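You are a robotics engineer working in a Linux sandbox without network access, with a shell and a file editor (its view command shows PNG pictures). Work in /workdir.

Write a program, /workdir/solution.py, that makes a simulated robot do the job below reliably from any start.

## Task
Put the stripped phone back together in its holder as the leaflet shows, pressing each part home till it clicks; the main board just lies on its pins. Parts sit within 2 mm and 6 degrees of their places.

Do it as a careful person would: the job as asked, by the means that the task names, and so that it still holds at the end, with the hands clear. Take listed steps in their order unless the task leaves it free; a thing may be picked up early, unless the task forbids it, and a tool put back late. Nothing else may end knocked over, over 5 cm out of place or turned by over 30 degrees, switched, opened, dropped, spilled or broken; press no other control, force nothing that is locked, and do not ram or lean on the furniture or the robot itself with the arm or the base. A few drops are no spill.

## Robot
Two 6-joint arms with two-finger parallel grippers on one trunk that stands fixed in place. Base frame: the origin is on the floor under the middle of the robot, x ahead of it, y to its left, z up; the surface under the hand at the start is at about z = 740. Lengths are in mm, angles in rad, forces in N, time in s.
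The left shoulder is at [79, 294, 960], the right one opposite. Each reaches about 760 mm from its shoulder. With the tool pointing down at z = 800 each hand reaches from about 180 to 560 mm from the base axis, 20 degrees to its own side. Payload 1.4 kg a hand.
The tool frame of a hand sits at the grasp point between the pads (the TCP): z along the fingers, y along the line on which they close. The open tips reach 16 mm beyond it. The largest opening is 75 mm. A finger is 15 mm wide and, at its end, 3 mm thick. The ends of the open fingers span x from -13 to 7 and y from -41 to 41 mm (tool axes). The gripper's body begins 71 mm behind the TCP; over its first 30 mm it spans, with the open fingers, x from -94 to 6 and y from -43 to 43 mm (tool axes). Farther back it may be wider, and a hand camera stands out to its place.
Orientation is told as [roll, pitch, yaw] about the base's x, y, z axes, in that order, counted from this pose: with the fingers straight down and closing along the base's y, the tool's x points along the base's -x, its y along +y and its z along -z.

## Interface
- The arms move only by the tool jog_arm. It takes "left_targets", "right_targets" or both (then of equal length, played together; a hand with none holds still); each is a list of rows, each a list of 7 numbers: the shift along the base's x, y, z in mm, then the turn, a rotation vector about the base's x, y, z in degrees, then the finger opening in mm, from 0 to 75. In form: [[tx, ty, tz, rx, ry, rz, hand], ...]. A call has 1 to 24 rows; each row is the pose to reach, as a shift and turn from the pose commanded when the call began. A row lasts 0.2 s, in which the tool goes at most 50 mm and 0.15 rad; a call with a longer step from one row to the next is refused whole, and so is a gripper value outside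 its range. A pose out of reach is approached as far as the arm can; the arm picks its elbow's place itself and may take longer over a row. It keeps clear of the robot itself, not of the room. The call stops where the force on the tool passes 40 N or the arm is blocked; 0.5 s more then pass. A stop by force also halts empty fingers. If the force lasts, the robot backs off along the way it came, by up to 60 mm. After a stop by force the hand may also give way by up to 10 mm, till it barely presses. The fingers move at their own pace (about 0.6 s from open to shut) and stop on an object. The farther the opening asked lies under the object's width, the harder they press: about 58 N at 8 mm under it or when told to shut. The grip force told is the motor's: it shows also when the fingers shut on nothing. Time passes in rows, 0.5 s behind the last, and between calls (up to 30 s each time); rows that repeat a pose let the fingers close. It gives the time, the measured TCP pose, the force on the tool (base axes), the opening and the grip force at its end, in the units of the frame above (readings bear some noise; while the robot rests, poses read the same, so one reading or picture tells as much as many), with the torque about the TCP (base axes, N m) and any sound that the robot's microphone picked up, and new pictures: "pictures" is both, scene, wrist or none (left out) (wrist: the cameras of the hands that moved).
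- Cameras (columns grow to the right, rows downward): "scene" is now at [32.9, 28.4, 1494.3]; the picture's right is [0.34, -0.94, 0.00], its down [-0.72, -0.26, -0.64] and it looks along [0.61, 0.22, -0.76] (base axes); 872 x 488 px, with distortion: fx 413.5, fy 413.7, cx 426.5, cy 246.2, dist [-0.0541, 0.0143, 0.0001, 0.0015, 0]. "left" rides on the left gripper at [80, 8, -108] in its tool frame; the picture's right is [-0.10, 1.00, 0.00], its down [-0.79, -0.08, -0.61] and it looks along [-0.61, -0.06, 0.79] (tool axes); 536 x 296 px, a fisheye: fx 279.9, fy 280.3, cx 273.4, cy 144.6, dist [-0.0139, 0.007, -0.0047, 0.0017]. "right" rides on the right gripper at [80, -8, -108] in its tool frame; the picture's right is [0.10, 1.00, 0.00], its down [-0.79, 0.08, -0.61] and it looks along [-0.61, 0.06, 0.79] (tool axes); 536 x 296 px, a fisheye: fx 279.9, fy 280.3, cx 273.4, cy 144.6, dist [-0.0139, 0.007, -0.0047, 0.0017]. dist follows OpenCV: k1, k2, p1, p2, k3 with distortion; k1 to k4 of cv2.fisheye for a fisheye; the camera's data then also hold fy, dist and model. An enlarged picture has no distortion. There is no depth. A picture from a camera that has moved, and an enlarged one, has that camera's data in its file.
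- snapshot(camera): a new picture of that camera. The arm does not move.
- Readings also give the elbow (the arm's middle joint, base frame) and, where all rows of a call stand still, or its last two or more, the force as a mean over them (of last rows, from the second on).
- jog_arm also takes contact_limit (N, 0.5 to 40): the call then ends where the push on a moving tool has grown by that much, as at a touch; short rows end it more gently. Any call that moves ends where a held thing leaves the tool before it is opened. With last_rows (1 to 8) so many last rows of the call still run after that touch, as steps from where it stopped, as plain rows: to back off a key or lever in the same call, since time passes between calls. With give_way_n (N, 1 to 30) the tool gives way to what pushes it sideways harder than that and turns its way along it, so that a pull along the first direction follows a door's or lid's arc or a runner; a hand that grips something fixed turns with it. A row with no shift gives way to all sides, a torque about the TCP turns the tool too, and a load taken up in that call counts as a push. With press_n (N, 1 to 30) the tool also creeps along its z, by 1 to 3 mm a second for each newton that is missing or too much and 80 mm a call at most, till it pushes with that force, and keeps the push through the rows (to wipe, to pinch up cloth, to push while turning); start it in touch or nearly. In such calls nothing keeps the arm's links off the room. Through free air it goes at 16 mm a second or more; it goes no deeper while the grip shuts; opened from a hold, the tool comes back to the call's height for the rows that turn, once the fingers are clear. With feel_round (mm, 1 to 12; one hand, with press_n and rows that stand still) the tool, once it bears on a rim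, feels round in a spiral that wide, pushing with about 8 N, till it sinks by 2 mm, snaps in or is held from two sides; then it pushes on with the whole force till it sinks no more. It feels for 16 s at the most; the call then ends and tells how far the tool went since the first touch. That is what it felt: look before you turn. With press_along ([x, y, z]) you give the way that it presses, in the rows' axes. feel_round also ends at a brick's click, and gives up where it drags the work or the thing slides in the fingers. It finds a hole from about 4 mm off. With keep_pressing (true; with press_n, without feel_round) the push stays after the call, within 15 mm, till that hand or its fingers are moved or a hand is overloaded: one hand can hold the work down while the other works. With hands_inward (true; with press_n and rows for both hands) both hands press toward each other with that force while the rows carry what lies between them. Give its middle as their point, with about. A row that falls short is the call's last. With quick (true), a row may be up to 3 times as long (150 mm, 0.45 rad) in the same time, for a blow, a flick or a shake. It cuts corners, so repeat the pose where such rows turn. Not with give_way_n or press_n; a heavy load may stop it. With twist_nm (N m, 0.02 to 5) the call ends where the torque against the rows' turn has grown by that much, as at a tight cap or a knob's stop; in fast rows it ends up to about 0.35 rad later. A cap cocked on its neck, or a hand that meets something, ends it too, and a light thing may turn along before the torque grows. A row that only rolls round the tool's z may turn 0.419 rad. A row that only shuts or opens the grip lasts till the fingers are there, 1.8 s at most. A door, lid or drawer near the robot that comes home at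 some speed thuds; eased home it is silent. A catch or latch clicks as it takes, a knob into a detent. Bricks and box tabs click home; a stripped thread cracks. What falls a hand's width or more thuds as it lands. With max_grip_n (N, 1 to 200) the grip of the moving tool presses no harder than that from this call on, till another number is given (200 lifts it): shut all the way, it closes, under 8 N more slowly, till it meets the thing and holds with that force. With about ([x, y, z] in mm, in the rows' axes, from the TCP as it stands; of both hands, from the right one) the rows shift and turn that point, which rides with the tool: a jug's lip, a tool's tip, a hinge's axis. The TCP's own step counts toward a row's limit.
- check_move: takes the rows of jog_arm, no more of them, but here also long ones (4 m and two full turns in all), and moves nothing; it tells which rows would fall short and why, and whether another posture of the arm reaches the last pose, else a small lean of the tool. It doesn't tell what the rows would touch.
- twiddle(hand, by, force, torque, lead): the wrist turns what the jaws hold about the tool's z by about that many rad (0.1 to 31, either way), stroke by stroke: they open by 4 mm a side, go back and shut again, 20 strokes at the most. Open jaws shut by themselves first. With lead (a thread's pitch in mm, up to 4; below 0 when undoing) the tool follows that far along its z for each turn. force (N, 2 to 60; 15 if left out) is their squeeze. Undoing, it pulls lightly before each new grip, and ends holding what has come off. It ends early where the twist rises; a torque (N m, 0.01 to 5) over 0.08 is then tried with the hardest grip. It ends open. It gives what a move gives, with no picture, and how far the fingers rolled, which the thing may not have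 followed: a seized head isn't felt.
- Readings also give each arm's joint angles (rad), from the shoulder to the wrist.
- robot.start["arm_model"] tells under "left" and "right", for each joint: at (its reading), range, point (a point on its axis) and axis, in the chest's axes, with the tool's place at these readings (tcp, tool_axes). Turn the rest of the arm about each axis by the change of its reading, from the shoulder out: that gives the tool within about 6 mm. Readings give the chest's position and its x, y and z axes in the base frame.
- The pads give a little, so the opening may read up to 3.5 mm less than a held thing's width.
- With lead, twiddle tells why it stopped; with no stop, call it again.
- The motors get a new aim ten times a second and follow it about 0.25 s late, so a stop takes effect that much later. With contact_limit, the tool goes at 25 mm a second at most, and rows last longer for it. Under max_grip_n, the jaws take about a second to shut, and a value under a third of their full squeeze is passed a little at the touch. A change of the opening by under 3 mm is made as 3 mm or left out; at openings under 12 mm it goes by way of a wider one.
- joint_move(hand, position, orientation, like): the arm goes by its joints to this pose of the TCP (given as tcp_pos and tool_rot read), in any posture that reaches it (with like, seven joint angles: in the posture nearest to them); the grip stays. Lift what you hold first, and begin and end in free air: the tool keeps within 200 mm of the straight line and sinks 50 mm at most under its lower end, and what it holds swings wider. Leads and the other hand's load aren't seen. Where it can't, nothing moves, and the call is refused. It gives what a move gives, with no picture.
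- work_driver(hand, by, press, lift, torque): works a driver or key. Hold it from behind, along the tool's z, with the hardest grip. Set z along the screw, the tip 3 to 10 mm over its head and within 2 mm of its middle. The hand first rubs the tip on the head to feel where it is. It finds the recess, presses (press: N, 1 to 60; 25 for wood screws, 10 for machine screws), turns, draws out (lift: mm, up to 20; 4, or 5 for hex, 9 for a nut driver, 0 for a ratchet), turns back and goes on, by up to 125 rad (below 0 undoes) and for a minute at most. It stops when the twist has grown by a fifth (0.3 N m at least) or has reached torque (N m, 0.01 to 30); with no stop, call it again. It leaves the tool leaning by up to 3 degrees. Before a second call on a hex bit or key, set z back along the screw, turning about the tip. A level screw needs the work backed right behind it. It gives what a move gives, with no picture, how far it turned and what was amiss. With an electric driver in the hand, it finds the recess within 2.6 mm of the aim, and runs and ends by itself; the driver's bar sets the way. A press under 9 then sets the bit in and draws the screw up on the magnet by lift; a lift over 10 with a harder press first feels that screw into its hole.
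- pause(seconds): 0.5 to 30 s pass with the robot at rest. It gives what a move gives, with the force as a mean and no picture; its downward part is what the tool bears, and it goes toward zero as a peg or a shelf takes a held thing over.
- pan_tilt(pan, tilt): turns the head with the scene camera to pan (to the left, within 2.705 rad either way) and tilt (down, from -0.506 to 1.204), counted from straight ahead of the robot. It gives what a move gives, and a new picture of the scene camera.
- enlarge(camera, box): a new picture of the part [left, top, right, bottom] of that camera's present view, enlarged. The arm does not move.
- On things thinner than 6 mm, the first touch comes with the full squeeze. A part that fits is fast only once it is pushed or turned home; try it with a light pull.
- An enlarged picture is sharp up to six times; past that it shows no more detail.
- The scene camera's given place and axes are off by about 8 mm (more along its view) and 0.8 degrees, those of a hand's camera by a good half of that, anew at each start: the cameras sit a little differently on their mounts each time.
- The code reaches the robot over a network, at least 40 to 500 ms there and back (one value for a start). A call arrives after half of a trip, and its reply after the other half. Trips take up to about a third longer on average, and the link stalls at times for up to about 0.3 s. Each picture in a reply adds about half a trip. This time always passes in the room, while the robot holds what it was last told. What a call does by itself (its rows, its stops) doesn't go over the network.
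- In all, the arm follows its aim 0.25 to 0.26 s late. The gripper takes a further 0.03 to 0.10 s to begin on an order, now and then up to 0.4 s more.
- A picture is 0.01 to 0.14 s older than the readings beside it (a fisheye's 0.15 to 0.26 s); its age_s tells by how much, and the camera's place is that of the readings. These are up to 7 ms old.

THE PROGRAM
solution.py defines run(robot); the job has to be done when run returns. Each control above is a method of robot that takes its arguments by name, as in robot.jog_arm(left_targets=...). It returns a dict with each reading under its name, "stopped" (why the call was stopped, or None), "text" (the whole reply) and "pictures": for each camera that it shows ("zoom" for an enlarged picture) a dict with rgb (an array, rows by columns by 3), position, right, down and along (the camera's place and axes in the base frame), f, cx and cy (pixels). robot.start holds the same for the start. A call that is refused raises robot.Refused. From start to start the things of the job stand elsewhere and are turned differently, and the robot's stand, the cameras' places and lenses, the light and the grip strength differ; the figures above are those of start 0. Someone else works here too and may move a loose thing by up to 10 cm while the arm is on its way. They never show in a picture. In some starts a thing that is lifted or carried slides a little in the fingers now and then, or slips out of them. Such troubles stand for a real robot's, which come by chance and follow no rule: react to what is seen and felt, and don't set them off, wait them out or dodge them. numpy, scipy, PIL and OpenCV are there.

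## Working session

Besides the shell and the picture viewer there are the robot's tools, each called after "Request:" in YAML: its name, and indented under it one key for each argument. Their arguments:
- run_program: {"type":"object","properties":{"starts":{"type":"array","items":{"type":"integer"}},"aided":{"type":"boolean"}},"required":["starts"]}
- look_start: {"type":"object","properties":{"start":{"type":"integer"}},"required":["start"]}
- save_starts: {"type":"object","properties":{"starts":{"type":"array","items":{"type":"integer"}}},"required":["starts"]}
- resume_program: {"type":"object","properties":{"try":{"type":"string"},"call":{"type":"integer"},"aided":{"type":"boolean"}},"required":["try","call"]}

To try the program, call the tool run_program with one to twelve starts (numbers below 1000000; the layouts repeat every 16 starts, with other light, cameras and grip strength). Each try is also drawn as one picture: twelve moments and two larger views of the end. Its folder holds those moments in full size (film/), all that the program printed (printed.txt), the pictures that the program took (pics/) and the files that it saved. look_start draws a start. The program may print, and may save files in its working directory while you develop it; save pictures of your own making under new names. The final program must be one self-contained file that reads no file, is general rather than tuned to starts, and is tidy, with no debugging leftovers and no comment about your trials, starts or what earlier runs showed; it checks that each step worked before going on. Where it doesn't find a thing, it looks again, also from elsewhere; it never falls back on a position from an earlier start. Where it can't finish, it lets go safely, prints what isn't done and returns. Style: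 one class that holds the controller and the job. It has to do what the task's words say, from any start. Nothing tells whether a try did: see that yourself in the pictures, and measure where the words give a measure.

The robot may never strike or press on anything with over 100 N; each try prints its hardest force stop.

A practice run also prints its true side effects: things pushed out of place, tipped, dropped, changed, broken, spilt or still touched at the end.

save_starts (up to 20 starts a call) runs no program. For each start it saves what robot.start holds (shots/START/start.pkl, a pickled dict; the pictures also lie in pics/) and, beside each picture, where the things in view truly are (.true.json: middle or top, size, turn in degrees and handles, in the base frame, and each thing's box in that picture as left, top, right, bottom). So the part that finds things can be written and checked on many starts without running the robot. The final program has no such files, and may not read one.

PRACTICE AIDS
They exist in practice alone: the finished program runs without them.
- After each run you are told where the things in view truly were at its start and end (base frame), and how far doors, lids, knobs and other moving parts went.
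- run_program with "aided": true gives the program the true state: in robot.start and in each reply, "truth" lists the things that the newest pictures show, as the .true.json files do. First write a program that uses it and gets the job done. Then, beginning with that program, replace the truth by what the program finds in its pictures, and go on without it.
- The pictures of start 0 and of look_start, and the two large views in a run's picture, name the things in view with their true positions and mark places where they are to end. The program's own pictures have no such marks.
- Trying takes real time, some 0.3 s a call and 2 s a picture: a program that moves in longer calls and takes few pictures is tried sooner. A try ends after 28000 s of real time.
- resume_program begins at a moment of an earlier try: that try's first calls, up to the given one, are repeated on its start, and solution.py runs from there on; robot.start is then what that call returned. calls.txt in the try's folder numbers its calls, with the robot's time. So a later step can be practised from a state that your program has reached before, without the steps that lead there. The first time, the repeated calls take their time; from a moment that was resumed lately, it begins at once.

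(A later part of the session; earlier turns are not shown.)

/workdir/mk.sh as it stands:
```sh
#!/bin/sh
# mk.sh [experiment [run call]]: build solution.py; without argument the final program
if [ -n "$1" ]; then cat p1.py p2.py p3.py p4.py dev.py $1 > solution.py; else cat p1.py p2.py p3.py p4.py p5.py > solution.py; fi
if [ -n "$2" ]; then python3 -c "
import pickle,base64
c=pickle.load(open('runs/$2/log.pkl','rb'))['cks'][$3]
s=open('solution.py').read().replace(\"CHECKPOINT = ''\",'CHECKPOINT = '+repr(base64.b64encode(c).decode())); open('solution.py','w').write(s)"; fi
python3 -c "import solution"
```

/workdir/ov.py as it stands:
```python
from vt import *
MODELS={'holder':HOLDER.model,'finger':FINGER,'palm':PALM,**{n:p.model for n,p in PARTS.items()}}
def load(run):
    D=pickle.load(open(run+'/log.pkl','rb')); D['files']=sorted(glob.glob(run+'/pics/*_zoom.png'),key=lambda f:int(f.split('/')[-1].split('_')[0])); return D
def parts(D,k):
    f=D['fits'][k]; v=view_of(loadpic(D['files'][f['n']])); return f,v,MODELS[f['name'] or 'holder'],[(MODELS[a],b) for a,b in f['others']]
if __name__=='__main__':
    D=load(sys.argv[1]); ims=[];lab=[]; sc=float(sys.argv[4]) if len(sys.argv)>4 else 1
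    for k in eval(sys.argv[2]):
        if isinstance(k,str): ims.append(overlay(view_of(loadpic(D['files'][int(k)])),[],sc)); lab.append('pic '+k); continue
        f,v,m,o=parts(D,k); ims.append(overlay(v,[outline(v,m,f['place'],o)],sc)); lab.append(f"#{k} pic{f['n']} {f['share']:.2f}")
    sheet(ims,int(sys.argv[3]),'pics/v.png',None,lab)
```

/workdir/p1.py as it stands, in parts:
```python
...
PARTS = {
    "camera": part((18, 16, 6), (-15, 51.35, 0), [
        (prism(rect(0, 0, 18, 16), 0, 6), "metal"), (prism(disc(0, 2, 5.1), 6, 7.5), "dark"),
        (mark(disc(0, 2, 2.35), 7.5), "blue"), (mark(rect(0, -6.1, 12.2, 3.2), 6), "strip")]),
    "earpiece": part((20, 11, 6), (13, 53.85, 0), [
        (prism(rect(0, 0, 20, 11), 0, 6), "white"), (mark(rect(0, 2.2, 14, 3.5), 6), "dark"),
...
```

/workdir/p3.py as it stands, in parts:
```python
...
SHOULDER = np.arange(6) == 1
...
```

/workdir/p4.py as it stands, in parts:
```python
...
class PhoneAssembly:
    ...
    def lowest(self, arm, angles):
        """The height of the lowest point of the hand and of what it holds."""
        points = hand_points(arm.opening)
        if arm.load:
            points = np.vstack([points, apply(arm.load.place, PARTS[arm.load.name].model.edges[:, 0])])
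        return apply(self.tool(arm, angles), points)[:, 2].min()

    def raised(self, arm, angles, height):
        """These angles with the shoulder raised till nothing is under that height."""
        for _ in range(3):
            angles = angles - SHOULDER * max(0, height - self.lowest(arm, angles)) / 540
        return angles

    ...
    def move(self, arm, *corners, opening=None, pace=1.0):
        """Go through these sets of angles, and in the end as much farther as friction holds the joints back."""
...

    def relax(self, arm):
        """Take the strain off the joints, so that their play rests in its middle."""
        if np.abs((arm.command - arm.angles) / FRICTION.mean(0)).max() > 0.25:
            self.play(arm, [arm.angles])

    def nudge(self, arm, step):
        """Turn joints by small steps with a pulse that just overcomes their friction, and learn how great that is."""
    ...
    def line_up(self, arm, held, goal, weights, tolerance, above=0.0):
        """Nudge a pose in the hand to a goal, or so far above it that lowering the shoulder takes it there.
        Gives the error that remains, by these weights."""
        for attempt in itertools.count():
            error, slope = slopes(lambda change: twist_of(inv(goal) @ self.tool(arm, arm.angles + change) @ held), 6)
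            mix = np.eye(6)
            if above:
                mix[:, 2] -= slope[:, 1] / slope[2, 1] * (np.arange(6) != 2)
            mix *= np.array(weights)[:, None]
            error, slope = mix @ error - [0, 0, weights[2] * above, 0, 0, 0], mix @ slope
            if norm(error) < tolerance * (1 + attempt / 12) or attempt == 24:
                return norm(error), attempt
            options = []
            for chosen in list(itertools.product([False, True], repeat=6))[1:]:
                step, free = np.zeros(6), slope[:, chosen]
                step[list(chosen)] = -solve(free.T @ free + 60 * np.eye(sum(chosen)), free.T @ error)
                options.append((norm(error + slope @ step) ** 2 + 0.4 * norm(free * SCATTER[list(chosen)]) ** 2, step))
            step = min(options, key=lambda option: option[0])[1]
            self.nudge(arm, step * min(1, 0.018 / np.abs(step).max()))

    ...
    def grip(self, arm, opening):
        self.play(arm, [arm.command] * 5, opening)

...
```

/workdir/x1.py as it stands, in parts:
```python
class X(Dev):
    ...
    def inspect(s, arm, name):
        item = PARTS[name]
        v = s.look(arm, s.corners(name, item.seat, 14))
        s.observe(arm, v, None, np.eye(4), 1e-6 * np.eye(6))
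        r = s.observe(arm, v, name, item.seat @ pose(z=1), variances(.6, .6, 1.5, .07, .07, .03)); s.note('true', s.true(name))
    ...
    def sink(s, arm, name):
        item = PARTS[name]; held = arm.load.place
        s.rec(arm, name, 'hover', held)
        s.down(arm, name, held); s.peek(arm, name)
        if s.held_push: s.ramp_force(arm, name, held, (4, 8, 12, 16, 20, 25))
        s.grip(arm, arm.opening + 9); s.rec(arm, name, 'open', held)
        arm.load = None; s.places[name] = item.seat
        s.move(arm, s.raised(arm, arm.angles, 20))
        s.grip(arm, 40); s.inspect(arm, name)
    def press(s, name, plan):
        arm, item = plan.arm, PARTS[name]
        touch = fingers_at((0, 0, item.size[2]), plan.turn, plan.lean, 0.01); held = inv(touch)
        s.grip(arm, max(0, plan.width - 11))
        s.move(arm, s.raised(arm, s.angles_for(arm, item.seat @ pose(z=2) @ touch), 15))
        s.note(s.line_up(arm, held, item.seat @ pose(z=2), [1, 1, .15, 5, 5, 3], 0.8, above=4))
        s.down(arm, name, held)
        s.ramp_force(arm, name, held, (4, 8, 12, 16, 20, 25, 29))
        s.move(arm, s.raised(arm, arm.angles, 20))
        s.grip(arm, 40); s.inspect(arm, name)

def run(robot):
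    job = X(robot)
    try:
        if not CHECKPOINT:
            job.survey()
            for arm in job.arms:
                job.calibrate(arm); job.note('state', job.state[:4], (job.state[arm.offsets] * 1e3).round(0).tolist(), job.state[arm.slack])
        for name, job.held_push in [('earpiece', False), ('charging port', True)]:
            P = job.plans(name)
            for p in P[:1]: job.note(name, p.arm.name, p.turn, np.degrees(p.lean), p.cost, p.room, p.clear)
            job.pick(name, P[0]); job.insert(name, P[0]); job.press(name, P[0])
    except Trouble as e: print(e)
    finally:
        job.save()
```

View /workdir/pics/v.png

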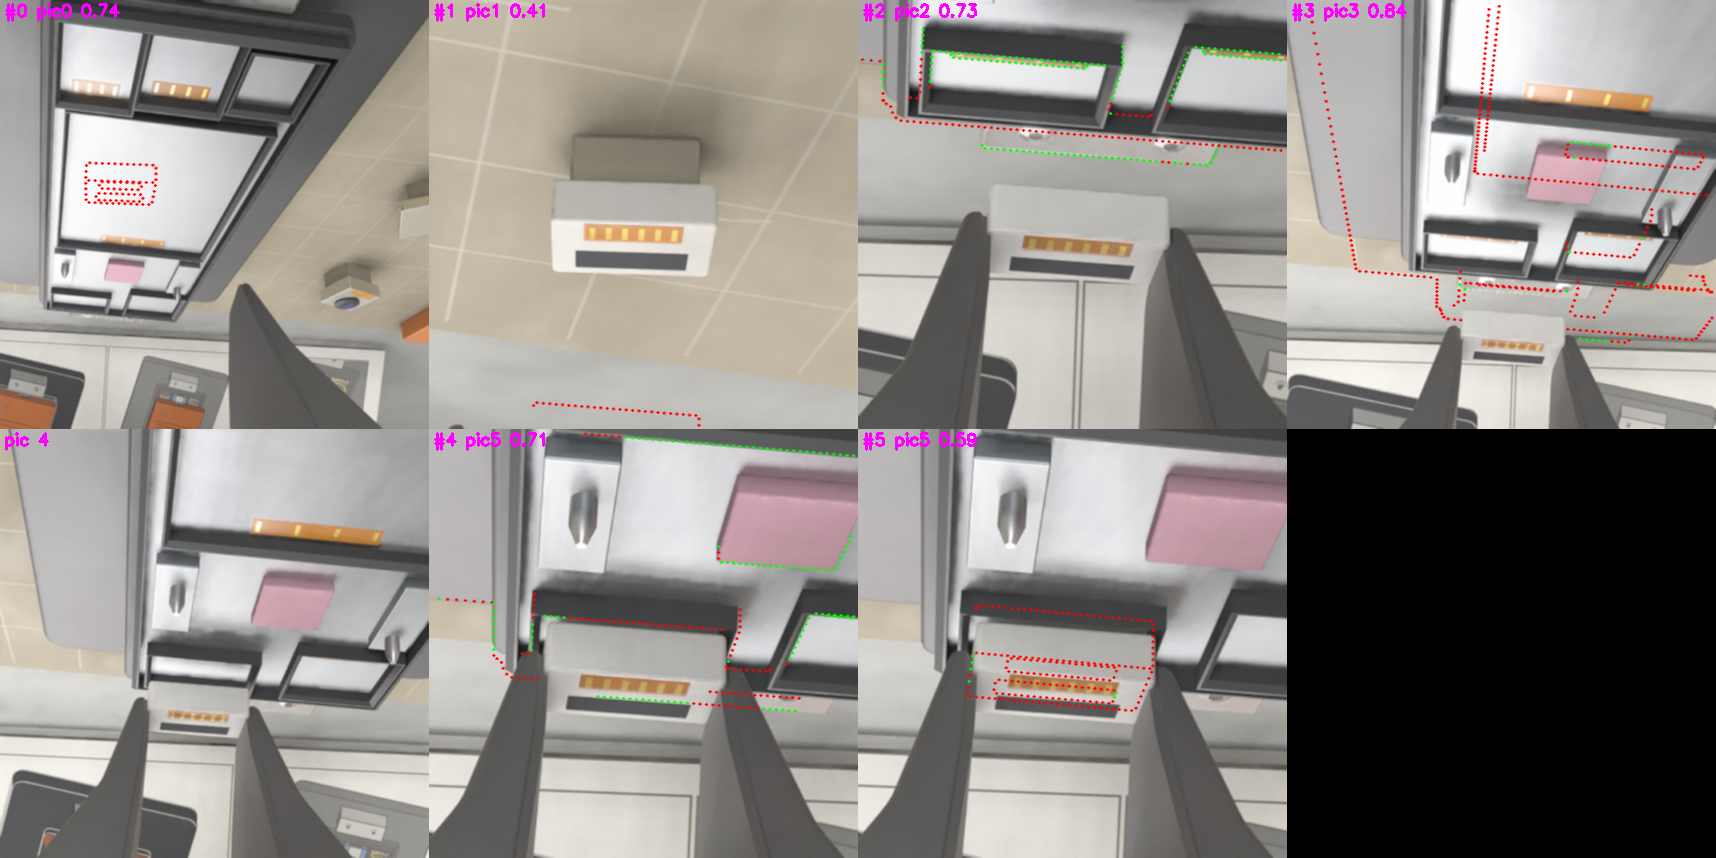

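View /workdir/runs/014_start0/film.png

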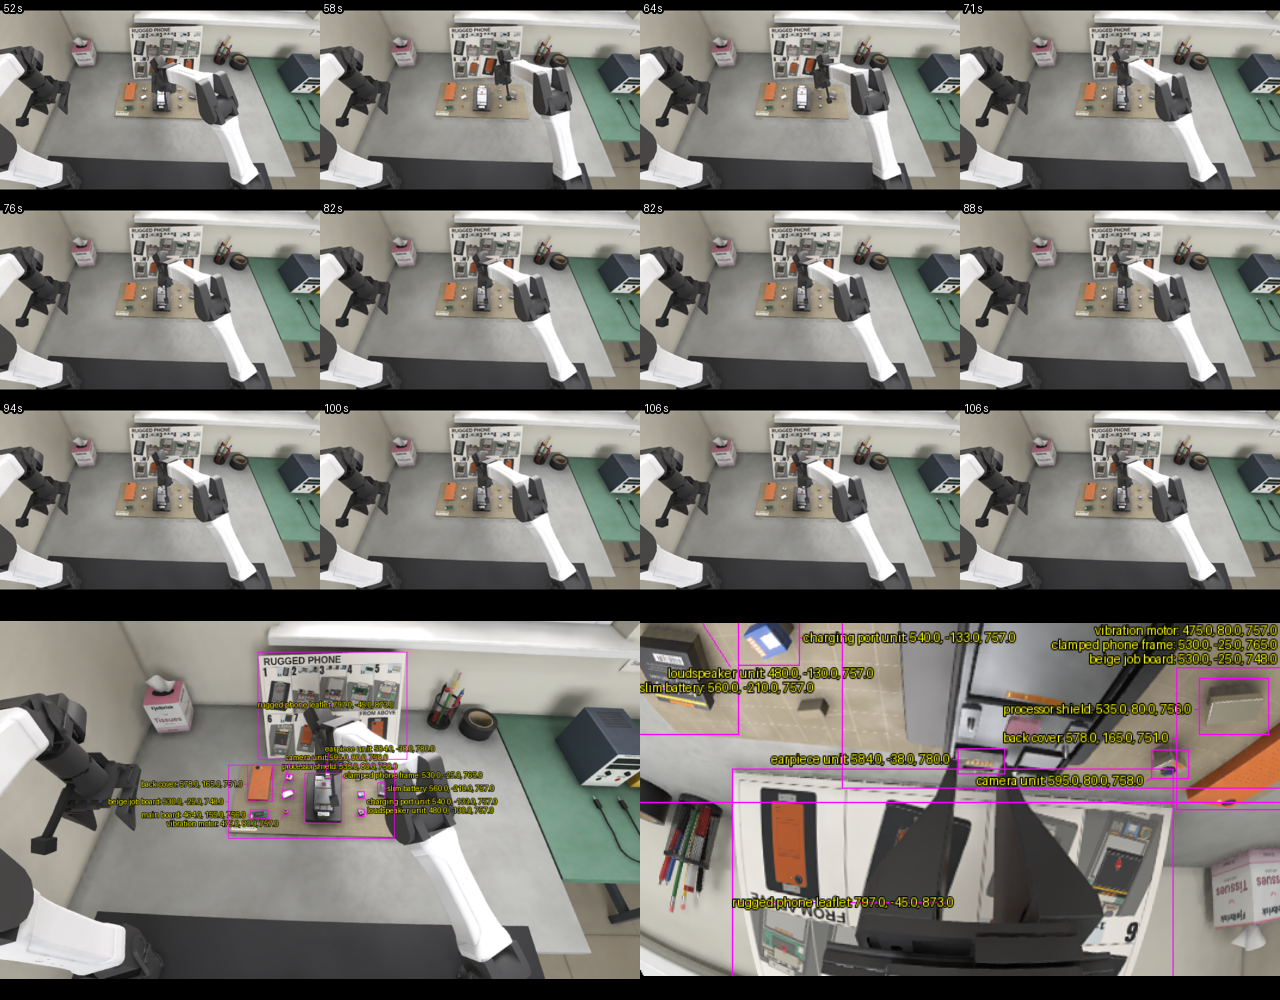

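```bash
cd /workdir && ls runs/014_start0/pics; python3 - <<'E'
import pickle,numpy as np
np.set_printoptions(precision=1,suppress=True,linewidth=200)
D=pickle.load(open('runs/014_start0/log.pkl','rb'))
for i,(k,kw,r) in enumerate(D['log']):
    if k=='enlarge': print(i+23,k); continue
    print(i+23,k,r['time'],r['right_tcp_pos'],r['right_opening'],r['right_gripper_force'],kw.get('right_targets',[[0]*7])[-1][6],len(kw.get('right_targets',[])),r['right_contact_force'], np.array(kw['right_targets'])[-1][:3])
print(D['log'][-1][2]['text'])
for m in D['moves']: print(m[4],m[1]*1e3,m[2]*1e3)
E
```

```text
030_zoom.json
030_zoom.png
034_zoom.json
034_zoom.png
048_zoom.json
048_zoom.png
049_zoom.json
049_zoom.png
055_zoom.json
055_zoom.png
058_zoom.json
058_zoom.png
064_zoom.json
064_zoom.png
23 jog_arm 57.0 [603.6, -128.4, 799.9] 34.0 0.2 34.0 10 [-2.4, -1.3, 0.8] [  64.7 -103.2  -31.1]
24 jog_arm 57.8 [603.7, -128.7, 800.2] 34.0 0.1 34.0 1 [2.9, 0.8, -0.3] [ 1.2 -2.   5.8]
25 enlarge
26 jog_arm 59.1 [604.5, -128.0, 799.6] 34.0 0.0 34.0 2 [2.7, 0.2, -0.4] [ 0.1 -0.3  0.3]
27 jog_arm 60.2 [602.0, -127.6, 790.0] 34.0 0.1 34.0 2 [-2.7, -0.6, -1.1] [ 0.8  0.7 -0.6]
28 jog_arm 61.6 [598.5, -127.8, 778.8] 34.0 0.1 34.0 4 [-3.5, -0.9, 0.3] [ -7.6  -1.3 -26.1]
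29 jog_arm 62.6 [596.5, -128.8, 775.2] 34.0 0.1 34.0 2 [-4.8, -1.8, 0.2] [1.6 1.5 5.3]
30 jog_arm 63.6 [598.3, -128.2, 775.0] 34.0 0.1 34.0 2 [-1.5, -0.6, -0.4] [-2.  -1.  -3.6]
31 jog_arm 64.6 [597.8, -127.5, 774.8] 34.0 0.1 34.0 2 [4.8, 2.4, 0.4] [ 1.8  0.6 -0.2]
32 jog_arm 65.6 [597.6, -129.8, 774.5] 34.0 0.1 34.0 2 [4.8, 0.6, -0.4] [-0.5  0.7 -0.2]
33 jog_arm 66.4 [597.8, -130.4, 774.4] 34.0 0.1 34.0 1 [3.1, 0.9, -0.9] [-0.2 -2.3 -0.3]
34 jog_arm 68.2 [597.9, -130.8, 774.3] 18.9 22.7 16.0 5 [2.9, 0.3, -0.7] [0. 0. 0.]
35 jog_arm 70.6 [580.9, -31.5, 814.8] 18.9 22.3 16.0 9 [-5.2, -2.5, 0.3] [-14.5  95.9  38.3]
36 jog_arm 71.4 [580.5, -30.9, 815.1] 18.9 22.5 16.0 1 [0.1, -0.4, 0.2] [-2.2  2.4  2. ]
37 enlarge
38 enlarge
39 jog_arm 73.2 [580.1, -32.9, 808.1] 18.9 22.7 16.0 2 [1.2, 0.3, -1.0] [-0.4  0.6  0.3]
40 jog_arm 74.2 [580.1, -34.5, 804.5] 18.9 22.9 16.0 2 [-0.3, -0.8, -0.3] [-0.4 -2.  -7. ]
41 jog_arm 75.2 [580.7, -36.5, 803.8] 18.9 22.8 16.0 2 [-5.6, -3.8, -0.3] [-0.  -1.6 -3.6]
42 jog_arm 76.1 [581.0, -37.0, 804.0] 18.9 22.7 16.0 1 [-4.6, -2.3, -0.7] [ 0.6 -2.  -0.7]
43 enlarge
44 jog_arm 77.4 [580.5, -36.3, 802.7] 18.9 22.8 16.0 2 [-2.5, -1.1, -0.4] [ 0.3 -0.5  0.2]
45 jog_arm 80.0 [579.6, -36.7, 798.9] 18.9 23.0 16.0 10 [-2.1, -1.3, 2.0] [ -6.1  -2.4 -22.6]
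46 enlarge
47 jog_arm 81.8 [579.7, -36.8, 798.2] 25.0 0.1 25.0 5 [-3.7, -2.5, 1.9] [0. 0. 0.]
48 jog_arm 83.4 [580.4, -36.4, 800.3] 25.0 0.0 25.0 4 [2.7, 1.6, -1.6] [ 9.   5.  34.6]
49 jog_arm 85.2 [580.3, -36.0, 800.5] 39.9 0.0 40.0 5 [-1.1, -1.1, -1.8] [0. 0. 0.]
50 jog_arm 86.0 [580.1, -36.0, 799.9] 39.9 0.1 40.0 1 [-0.6, -0.4, 0.2] [ -3.6  -1.6 -15.4]
51 enlarge
52 jog_arm 88.2 [580.1, -36.1, 799.8] 18.7 57.8 9.0 5 [-0.4, 0.3, -0.1] [0. 0. 0.]
53 jog_arm 89.6 [586.8, -31.7, 820.6] 18.7 58.2 9.0 4 [-9.9, -5.8, -0.5] [ 4.1  0.7 10.2]
54 jog_arm 90.6 [584.0, -31.9, 813.5] 18.7 57.8 9.0 2 [1.9, 0.4, -0.2] [2.4 3.6 9.9]
55 jog_arm 91.6 [585.2, -34.5, 814.9] 18.7 58.0 9.0 2 [-7.5, -4.8, -1.0] [-2.8 -0.2 -7.1]
56 jog_arm 92.6 [582.7, -34.3, 804.4] 18.7 58.6 9.0 2 [1.1, 1.4, -1.4] [ 1.2 -2.6  1.4]
57 jog_arm 93.8 [582.7, -34.5, 805.8] 18.7 58.0 9.0 2 [-2.1, -0.8, 0.3] [ -2.5   0.2 -10.5]
58 jog_arm 96.7 [580.2, -35.8, 799.3] 18.7 57.9 9.0 10 [-11.1, -7.4, 1.4] [ -4.9  -3.  -18. ]
59 jog_arm 98.3 [579.7, -35.6, 798.2] 18.7 57.8 9.0 5 [3.5, 2.4, 7.2] [-12.7  -4.8 -21.5]
60 jog_arm 99.9 [579.0, -35.5, 796.9] 18.7 57.6 9.0 5 [-8.7, -5.2, 8.2] [-13.5  -5.3 -20.6]
61 jog_arm 101.5 [578.7, -36.1, 795.8] 18.7 58.3 9.0 5 [-1.3, -0.9, 13.1] [-14.2  -5.7 -19.7]
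62 jog_arm 103.1 [578.4, -36.1, 794.3] 18.7 58.1 9.0 5 [2.1, 1.1, 19.2] [-14.9  -6.  -18.7]
63 jog_arm 104.8 [577.5, -35.9, 792.8] 18.7 58.2 9.0 5 [-2.9, -0.6, 21.9] [-15.5  -6.4 -17.7]
64 jog_arm 106.4 [579.9, -35.6, 797.8] 18.7 58.1 9.0 5 [-0.4, -0.5, 3.6] [-20.1  -8.4 -20.6]
time: 106.4
left_tcp_pos: [301.2, 390.7, 973.2]
left_tool_rot: [0.026, -0.04, 0.007]
left_contact_force: [-1.0, 0.1, 0.4]
left_mean force: [1.26, -0.3, 0.34]
left_torque: [0.01, -0.01, 0.01]
left_opening: 75.0
left_gripper_force: 0.0
left_joint angles: [-0.302, 0.061, 0.0, 1.784, 1.251, 1.585, -0.293]
left_elbow: [94.0, 311.0, 1223.9]
right_tcp_pos: [579.9, -35.6, 797.8]
right_tool_rot: [-0.038, -0.51, 0.054]
right_contact_force: [-0.4, -0.5, 3.6]
right_mean force: [-5.85, -3.46, 26.56]
right_torque: [0.05, -0.05, -0.08]
right_opening: 18.7
right_gripper_force: 58.1
right_joint angles: [0.513, 1.185, 0.0, 0.737, 0.77, 1.824, 0.412]
right_elbow: [290.8, -170.1, 1058.9]
right joints allow a turn about the tool's z of: [1.571, -2.443]
chest position: [-0.2, 0.0, 960.0]
chest axes: [[1.0, 0.0, 0.0002], [0.0, 1.0, 0.0], [-0.0002, 0.0, 1.0]]
head pan, tilt: [0.0, 0.972]
stops so far: 1
stopped in row 5 (right hand): the arm was blocked (hand on something outside); the commanded pose is now the measured one
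26 [  0.   10.5   0.   -6.1  -9.7 -18. ] [ -1.4   2.3  -0.9  -5.1 -10.7 -13.4]
27 [  0.   11.8   0.   -4.5  -9.4 -18. ] [  0.5  16.6   3.1  -6.7  -9.3 -15.4]
29 [  0.    0.   12.8 -17.2  -3.6 -18. ] [  0.1  -2.7  20.3 -16.7  -1.6 -14.6]
30 [  0.    0.    6.9 -16.2  -4.6 -18. ] [  0.1   1.6   0.6 -10.7  -3.  -12.6]
31 [ -5.2   0.    0.    1.4 -18.   -7.5] [ -2.5   0.2  -0.4   1.3 -16.1  -9.9]
32 [ -6.4   0.    0.    0.  -17.  -11. ] [ -5.7  -2.3   5.2  -1.9 -10.1 -13.5]
39 [ 0.  12.   0.  -2.5 18.   1.9] [ 0.5 13.1  0.1 -3.1 11.7  2. ]
40 [ 0.   6.2  0.   0.  18.  13.8] [ 1.3  9.2 -4.6  3.3 16.2 13.4]
41 [ 0.   2.9  0.   0.  15.5  8.7] [ 0.5  1.2  1.3 -0.6 15.1  4.4]
44 [ 0.   2.8  0.   0.  -4.   9.3] [-0.9  2.8 -1.6  1.6 -6.1 10.2]
54 [  0.    6.9   0.    0.   -1.6 -18. ] [  1.7  14.5  -5.5   7.   -4.6 -15. ]
55 [  0.   11.9   0.    0.   12.2 -14.9] [ -0.    2.1  -8.6   7.3  14.2 -12.6]
56 [ 0.  14.   0.   0.   0.   5.1] [ 0.6 18.1  1.1 -3.  -4.4  7.7]
57 [  0.   -3.1   0.    0.    0.  -18. ] [  0.7  -4.6   4.3  -2.8  -0.6 -17.4]
```

```bash
cd /workdir && python3 - <<'E'
s=open('ov.py').read()
s=s.replace("; return D","; D['files']=D['files'][len(D['files'])-sum(k=='enlarge' for k,_,_ in D['log']):]; return D")
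open('ov.py','w').write(s)
s=open('p4.py').read()
s=s.replace('''    def relax(self, arm):''','''    def lift(self, arm, height):
        """Raise the shoulder till the hand and its load are really that high."""
        for more in (4, 10, 18, 26):
            if self.lowest(arm, arm.angles) < height:
                self.move(arm, self.raised(arm, arm.angles, height + more))

    def relax(self, arm):''')
s=s.replace('''            self.nudge(arm, step * min(1, 0.018 / np.abs(step).max()))''','''            if np.abs(step).max() > 0.03:
                self.move(arm, arm.angles + step * np.where(SHOULDER & (step > 0), 0.6, 1))
            else:
                self.nudge(arm, step * np.where(SHOULDER & (step > 0), 0.8, 1))''')
open('p4.py','w').write(s)
s=open('x1.py').read()
s=s.replace("s.move(arm, s.raised(arm, arm.angles, 20))","s.lift(arm, 14)")
s=s.replace("        for name, job.held_push in [('earpiece', False), ('charging port', True)]:","""        arm = job.arms[1]; arm.load = None; job.places['earpiece'] = PARTS['earpiece'].seat
        job.lift(arm, 14); job.grip(arm, 40); job.inspect(arm, 'earpiece')
        job.press('earpiece', Record(arm=arm, turn=0, lean=np.radians(30), width=20))
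        for name, job.held_push in [('charging port', False)]:""")
s=s.replace("(4, 8, 12, 16, 20, 25, 29)","(4, 8, 12, 16, 19, 22)")
open('x1.py','w').write(s)
E
./mk.sh x1.py 014_start0 47
```

```text
(no output)
```

Request:
resume_program:
  try: "014_start0"
  call: 47
  aided: true

```text
start 0: the program ran to its end; ended at 189 s after 80 calls; force stops 0; side effects: none; picture: runs/015_start0/film.png
truly, at the start (base frame, mm): main board middle [464.0, 155.0, 756.0], turned -80.0 degrees; processor shield middle [535.0, 80.0, 756.0], turned -58.0 degrees; camera unit middle [595.0, 80.0, 758.0], turned -108.0 degrees; earpiece unit middle [600.0, -130.0, 757.0], turned -78.0 degrees; charging port unit middle [540.0, -133.0, 757.0], turned -160.0 degrees; loudspeaker unit middle [480.0, -130.0, 757.0], turned -65.0 degrees; vibration motor middle [475.0, 80.0, 757.0], turned -90.0 degrees; slim battery middle [560.0, -210.0, 757.0], turned -106.0 degrees; back cover middle [578.0, 165.0, 751.0], turned -90.0 degrees; clamped phone frame middle [530.0, -25.0, 765.0], turned -90.0 degrees; beige job board middle [530.0, -25.0, 748.0], turned -90.0 degrees
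truly, at the end (base frame, mm): main board middle [464.0, 155.0, 756.0], turned -80.0 degrees; processor shield middle [535.0, 80.0, 756.0], turned -58.0 degrees; camera unit middle [595.0, 80.0, 758.0], turned -108.0 degrees; earpiece unit middle [584.0, -38.0, 780.0], turned -91.0 degrees; charging port unit middle [478.0, -25.0, 780.0], turned -90.0 degrees; loudspeaker unit middle [480.0, -130.0, 757.0], turned -65.0 degrees; vibration motor middle [475.0, 80.0, 757.0], turned -90.0 degrees; slim battery middle [560.0, -210.0, 757.0], turned -106.0 degrees; back cover middle [578.0, 165.0, 751.0], turned -90.0 degrees; clamped phone frame middle [530.0, -25.0, 765.0], turned -90.0 degrees; beige job board middle [530.0, -25.0, 748.0], turned -90.0 degrees; rugged phone leaflet middle [797.0, -45.0, 873.0], turned -84.0 degrees
7 -2.2 ] sd [0.06 0.24 0.33]
[76 124s] over (np.float64(0.962398301951967), 1)
[82 132s] pick (np.float64(0.742912654808008), 5)
[84 135s] gripped [-0.09 -0.26  0.56  3.94  0.52 -0.35] 14.90 22.70
[87 139s] fit#5 charging port 0.68 152 [-0.12  0.63  0.13 -0.17  0.01  0.25] sd [0.05 0.26 0.26]
[87 139s] in hand [-0.12  0.63  0.13 -0.17  0.01  0.25]
[89 140s] fit#6 None 0.73 382 [-0.25 -0.43  0.32 -0.02  0.12  0.23] sd [0.04 0.06 0.13]
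[95 147s] near (np.float64(0.9089994836629651), 6)
[97 148s] fit#7 None 0.80 314 [ 1.36  0.67 -0.34 -0.44  0.12 -0.08] sd [0.04 0.06 0.12]
[99 150s] lined up (np.float64(0.40039535863055936), 2)
[99 150s] hover [-0.99  1.13  6.33  0.58  0.55  1.5 ] F None [0, -1, 2, -1, 5, 8] 14.90
[100 153s] down [-0.94  0.37  5.04  0.41  0.44  1.6 ] F [-0.17, 0.13, 2.26] [-1, 36, 1, -1, 0, 1] 14.90
[101 153s] true ([479.0, -24.0, 786.0], -88.0, 1, [783.0, 789.0]) pic 7
[102 155s] open [-0.52  0.15  4.24  0.35  0.44  1.6 ] F [-0.76, -0.55, 2.18] [0, 36, -3, 2, 1, 1] 21.00
[107 160s] fit#8 None 0.68 360 [ 0.03  0.05  0.14  0.08 -0.26  0.08] sd [0.06 0.1  0.15]
[107 160s] fit#9 charging port 0.77 200 [-0.23  0.81 -0.06  2.37 -0.55 -0.34] sd [0.05 0.24 0.28]
[107 160s] true ([478.0, -24.0, 781.0], -90.0, 0, [778.0, 784.0])
[112 168s] (np.float64(0.8350048059483209), 3)
[113 170s] down [ 0.91  0.13  3.68  0.46 -0.52 -5.39] F [-0.37, -0.1, 2.4] [-1, 40, -7, 3, -1, 3] 6.10
[114 172s] F4 [ 2.38 -0.36  1.1   0.27 -0.69 -5.4 ] F [-2.83, -1.59, 8.12] [1, 64, -7, 4, 7, 5] 6.10
[115 174s] F8 [ 2.26 -0.77  0.43  0.15 -0.91 -5.42] F [-7.95, -4.9, 9.57] [0, 80, 17, -9, 13, 3] 6.10
[116 175s] F12 [ 2.32 -1.08 -0.37  0.14 -1.03 -5.32] F [-0.1, -0.27, 13.93] [-1, 103, 26, -13, 20, 4] 6.10
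[117 177s] F16 [ 3.03 -1.21 -1.77  0.14 -1.03 -5.43] F [3.75, 2.09, 19.52] [0, 132, 23, -8, 28, 4] 6.10
[118 178s] F19 [ 3.07 -1.35 -2.43 -0.1  -1.19 -5.45] F [-2.88, -1.7, 20.91] [0, 138, 51, -24, 35, 3] 6.10
[119 180s] F22 [ 3.31 -1.46 -2.92 -0.16 -1.3  -5.34] F [-1.34, -0.99, 23.59] [0, 152, 64, -31, 40, 5] 6.10
[120 180s] true ([478.0, -25.0, 780.0], -90.0, 0, [777.0, 783.0]) pic 9
[121 182s] relaxed [ 1.61 -0.69  1.56 -0.03 -0.79 -5.41] F [-3.96, -2.48, 2.13] [0, 5, 13, -12, -1, 3] 6.10
[127 189s] fit#10 None 0.79 330 [ 1.54 -0.1   0.13  0.24 -0.54  0.02] sd [0.05 0.07 0.17]
[127 189s] fit#11 charging port 0.74 180 [ 0.06  0.35 -0.7   2.71  0.44 -0.32] sd [0.08 0.27 0.38]
[127 189s] true ([478.0, -25.0, 780.0], -90.0, 0, [777.0, 783.0])
calls 127 zooms 11 real 156 cpu 4
```

```bash
cd /workdir && head -30 runs/015_start0/printed.txt; grep -il click runs/015_start0/*; python3 ov.py runs/015_start0 "[1,'1',3,4,5,7,'7',9,'9',11]" 5 0.7; python3 - <<'E'
import pickle,numpy as np
np.set_printoptions(precision=1,suppress=True,linewidth=200)
D=pickle.load(open('runs/015_start0/log.pkl','rb'))
print(set(k for _,_,r in D['log'] for k in r))
for m in D['moves']: print(m[4],m[1]*1e3,m[2]*1e3)
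E
```

```text
[53 89s] fit#0 None 0.65 281 [ 0.61  0.34  0.52  0.19 -0.34  0.01] sd [0.05 0.13 0.13]
[53 89s] fit#1 earpiece 0.59 163 [ 0.15  0.27 -0.16  0.47  0.13 -1.55] sd [0.07 0.38 0.23]
[53 89s] true ([583.0, -38.0, 781.0], -91.0, 0, [778.0, 784.0])
[57 94s] (np.float64(0.7322301705396221), 2)
[58 97s] down [-0.17 -2.04  1.18  0.5  -1.1   0.06] F [-3.63, -2.21, 2.25] [-1, 39, -13, 5, 0, 4] 8.00
[59 98s] F4 [ 0.04 -2.41 -0.4   0.27 -1.11  0.06] F [-9.42, -5.6, 5.85] [-1, 62, 6, 21, -10, 4] 8.00
[60 100s] F8 [-0.21 -2.68 -1.55 -0.01 -1.23  0.06] F [-3.7, -2.21, 10.61] [-1, 81, 37, 28, -22, 4] 8.00
[61 102s] F12 [ 0.12 -3.41 -3.52 -0.06 -1.24  0.12] F [0.92, 1.03, 16.18] [-1, 112, 40, 56, -33, 6] 8.00
[62 103s] F16 [ 0.02 -4.1  -4.82 -0.29 -1.24  0.24] F [-7.71, -4.33, 18.36] [-1, 137, 57, 72, -43, 7] 8.00
[63 105s] F19 [ 0.37 -4.68 -5.69 -0.58 -1.36  0.18] F [-6.92, -3.51, 21.35] [-1, 153, 77, 77, -52, 7] 8.00
[64 106s] F22 [ 1.65 -6.13 -8.18 -0.92 -1.52  0.22] F [-1.48, -0.36, 24.95] [0, 173, 81, 92, -60, 8] 8.00
[65 106s] true ([584.0, -38.0, 780.0], -91.0, 1, [777.0, 783.0]) pic 1
[66 109s] relaxed [ 0.35 -1.03  0.76  0.51 -1.25 -0.06] F [6.91, 4.38, 4.45] [0, 12, -2, 0, -2, 4] 8.00
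[72 116s] fit#2 None 0.62 251 [-0.31 -0.11  0.35  0.12 -0.29  0.03] sd [0.06 0.16 0.17]
[72 116s] fit#3 earpiece 0.72 168 [ 0.1   0.11 -1.16  0.44  0.36 -1.14] sd [0.07 0.34 0.22]
[72 116s] true ([584.0, -38.0, 780.0], -91.0, 0, [777.0, 783.0])
[72 116s] charging port right 0.00 6.00 0.16 0.18 0.98
[75 123s] fit#4 charging port 0.81 169 [-1.47  2.41 -2.23 -0.12  0.17 -2.2 ] sd [0.06 0.24 0.33]
[76 124s] over (np.float64(0.962398301951967), 1)
[82 132s] pick (np.float64(0.742912654808008), 5)
[84 135s] gripped [-0.09 -0.26  0.56  3.94  0.52 -0.35] 14.90 22.70
[87 139s] fit#5 charging port 0.68 152 [-0.12  0.63  0.13 -0.17  0.01  0.25] sd [0.05 0.26 0.26]
[87 139s] in hand [-0.12  0.63  0.13 -0.17  0.01  0.25]
[89 140s] fit#6 None 0.73 382 [-0.25 -0.43  0.32 -0.02  0.12  0.23] sd [0.04 0.06 0.13]
[95 147s] near (np.float64(0.9089994836629651), 6)
[97 148s] fit#7 None 0.80 314 [ 1.36  0.67 -0.34 -0.44  0.12 -0.08] sd [0.04 0.06 0.12]
[99 150s] lined up (np.float64(0.40039535863055936), 2)
[99 150s] hover [-0.99  1.13  6.33  0.58  0.55  1.5 ] F None [0, -1, 2, -1, 5, 8] 14.90
[100 153s] down [-0.94  0.37  5.04  0.41  0.44  1.6 ] F [-0.17, 0.13, 2.26] [-1, 36, 1, -1, 0, 1] 14.90
[101 153s] true ([479.0, -24.0, 786.0], -88.0, 1, [783.0, 789.0]) pic 7
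runs/015_start0/solution.py
{'left_tcp_pos', 'right_elbow', 'right_gripper_force', '5.73 times; it has an f, cx and cy of its own', 'truth', '5.65 times; it has an f, cx and cy of its own', 'left_tool_rot', '3.70 times; it has an f, cx and cy of its own', 'left_joint angles', 'right_joint angles', '5.01 times; it has an f, cx and cy of its own', 'left_opening', 'right_tcp_pos', 'left_gripper_force', 'right_torque', 'stopped', 'right_opening', '5.76 times; it has an f, cx and cy of its own', 'text', 'chest position', '5.53 times; it has an f, cx and cy of its own', 'left_contact_force', '3.86 times; it has an f, cx and cy of its own', 'left_elbow', 'right_tool_rot', '5.69 times; it has an f, cx and cy of its own', 'head pan, tilt', 'time', '4.93 times; it has an f, cx and cy of its own', 'left_torque', "right joints allow a turn about the tool's z of", 'heard', 'left_mean force', 'right_mean force', '5.78 times; it has an f, cx and cy of its own', 'right_contact_force', 'chest axes'}
56 [  0.   14.7   0.    0.    9.8 -11.7] [  1.7  15.2  -2.3   3.1   9.9 -15.1]
57 [ 0.   3.8  0.   0.   9.8 22.3] [ 1.3 -0.3  2.  -1.6  9.2 17.5]
81 [10.8  0.   0.   0.  25.   9.1] [ 8.  -0.5  0.3  1.2 14.2 11.8]
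82 [ 5.4  0.   0.   0.  17.7  3.9] [ 2.8  1.2 -1.2 -0.  15.1  3.6]
91 [ 0.  16.9  0.   0.  -3.7 19.8] [ 1.3 21.6 -1.4  1.1 -5.6 17.2]
92 [0.  0.  0.  0.  6.9 9.9] [-0.9 -2.   6.9 -4.7 14.8  7.9]
93 [  0.    0.    0.   -4.  -14.8 -20.6] [ -1.7   1.7  -0.3 -11.9 -16.1 -18.5]
94 [ 0.  -2.4  0.   7.3 -4.8 -9.6] [ -1.5  -0.7  -3.3  14.5  -4.4 -10.3]
95 [ 0.   0.   0.  -4.7 -4.5  0. ] [ 0.2  0.7 -0.7 -7.4 -6.1 -1.4]
98 [  0.    0.    0.    0.    3.3 -29.7] [  0.1  -1.6   2.8  -1.8   7.8 -20.7]
99 [ 0.   0.   0.   0.  -4.  -6.1] [ 0.2  0.7 -1.6  1.3 -5.4 -7.6]
110 [ 0.  10.2  0.   0.  -5.6 29.8] [ 0.5  4.3 11.7 -1.4 -6.4 19.2]
112 [ 0.   0.   0.   0.   8.9 21.8] [-0.5 -0.8  2.1 -0.8 10.9 19.4]grep: runs/015_start0/film: Is a directory
grep: runs/015_start0/pics: Is a directory
```

View /workdir/pics/v.png

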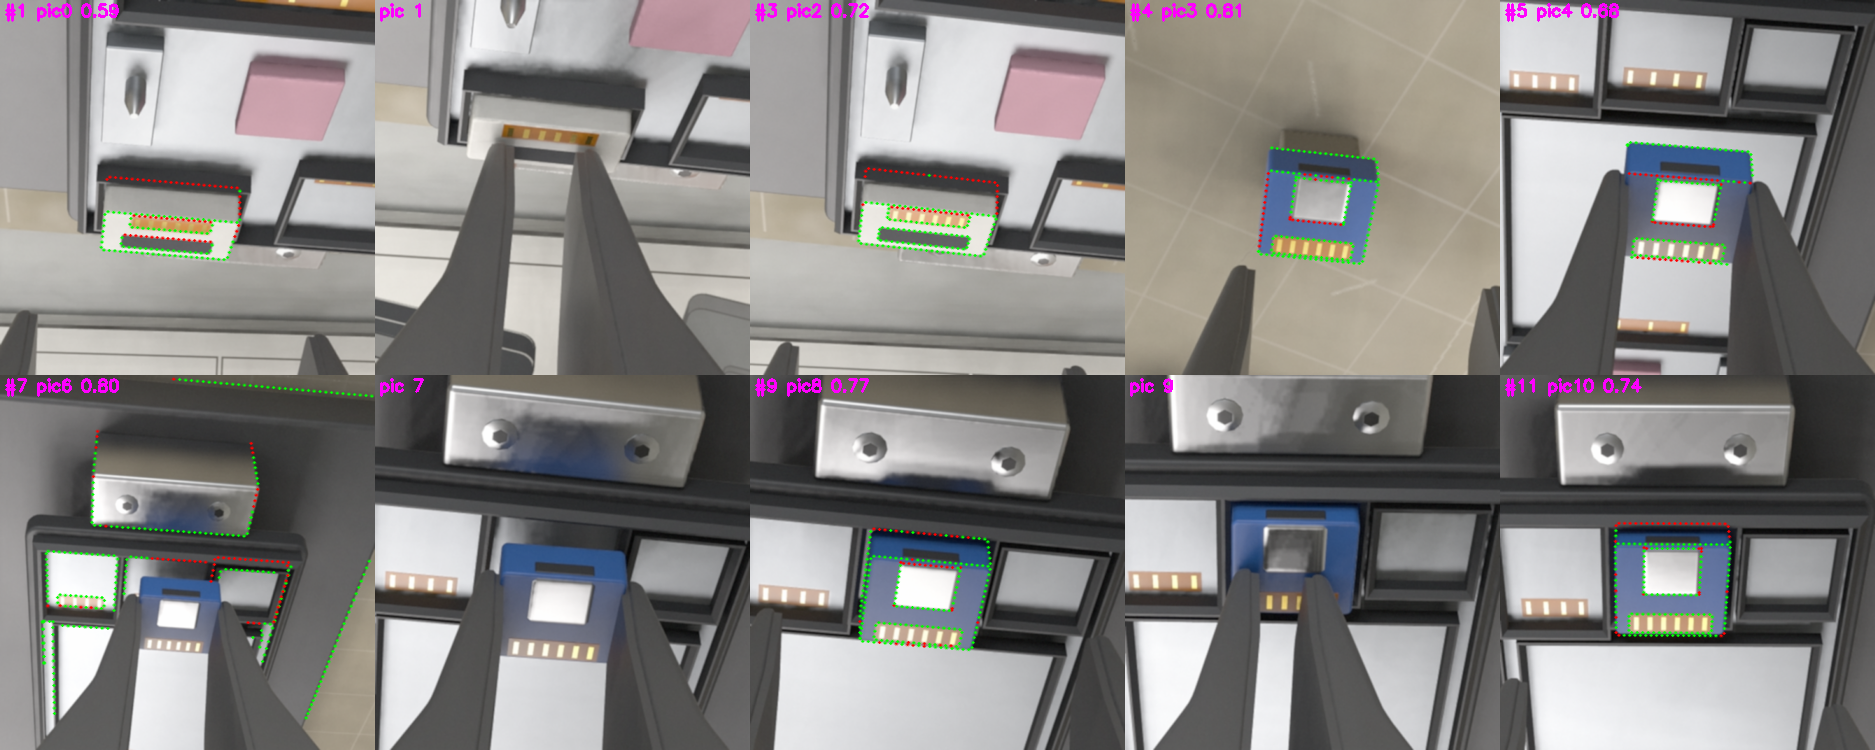

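```bash
cd /workdir && python3 - <<'E'
import pickle,numpy as np,glob
for run in sorted(glob.glob('runs/01*')):
    try: D=pickle.load(open(run+'/log.pkl','rb'))
    except Exception as e: continue
    n=len(D['log'])
    for i,(k,kw,r) in enumerate(D['log']):
        if 'heard' in r: print(run,i,r['time'],repr(r['heard']),[l for l in r['text'].split('\n') if 'heard' in l])
E
```

```text
runs/015_start0 13 101.7 'snap' ['heard: snap']
runs/015_start0 69 176.7 'snap' ['heard: snap']
```

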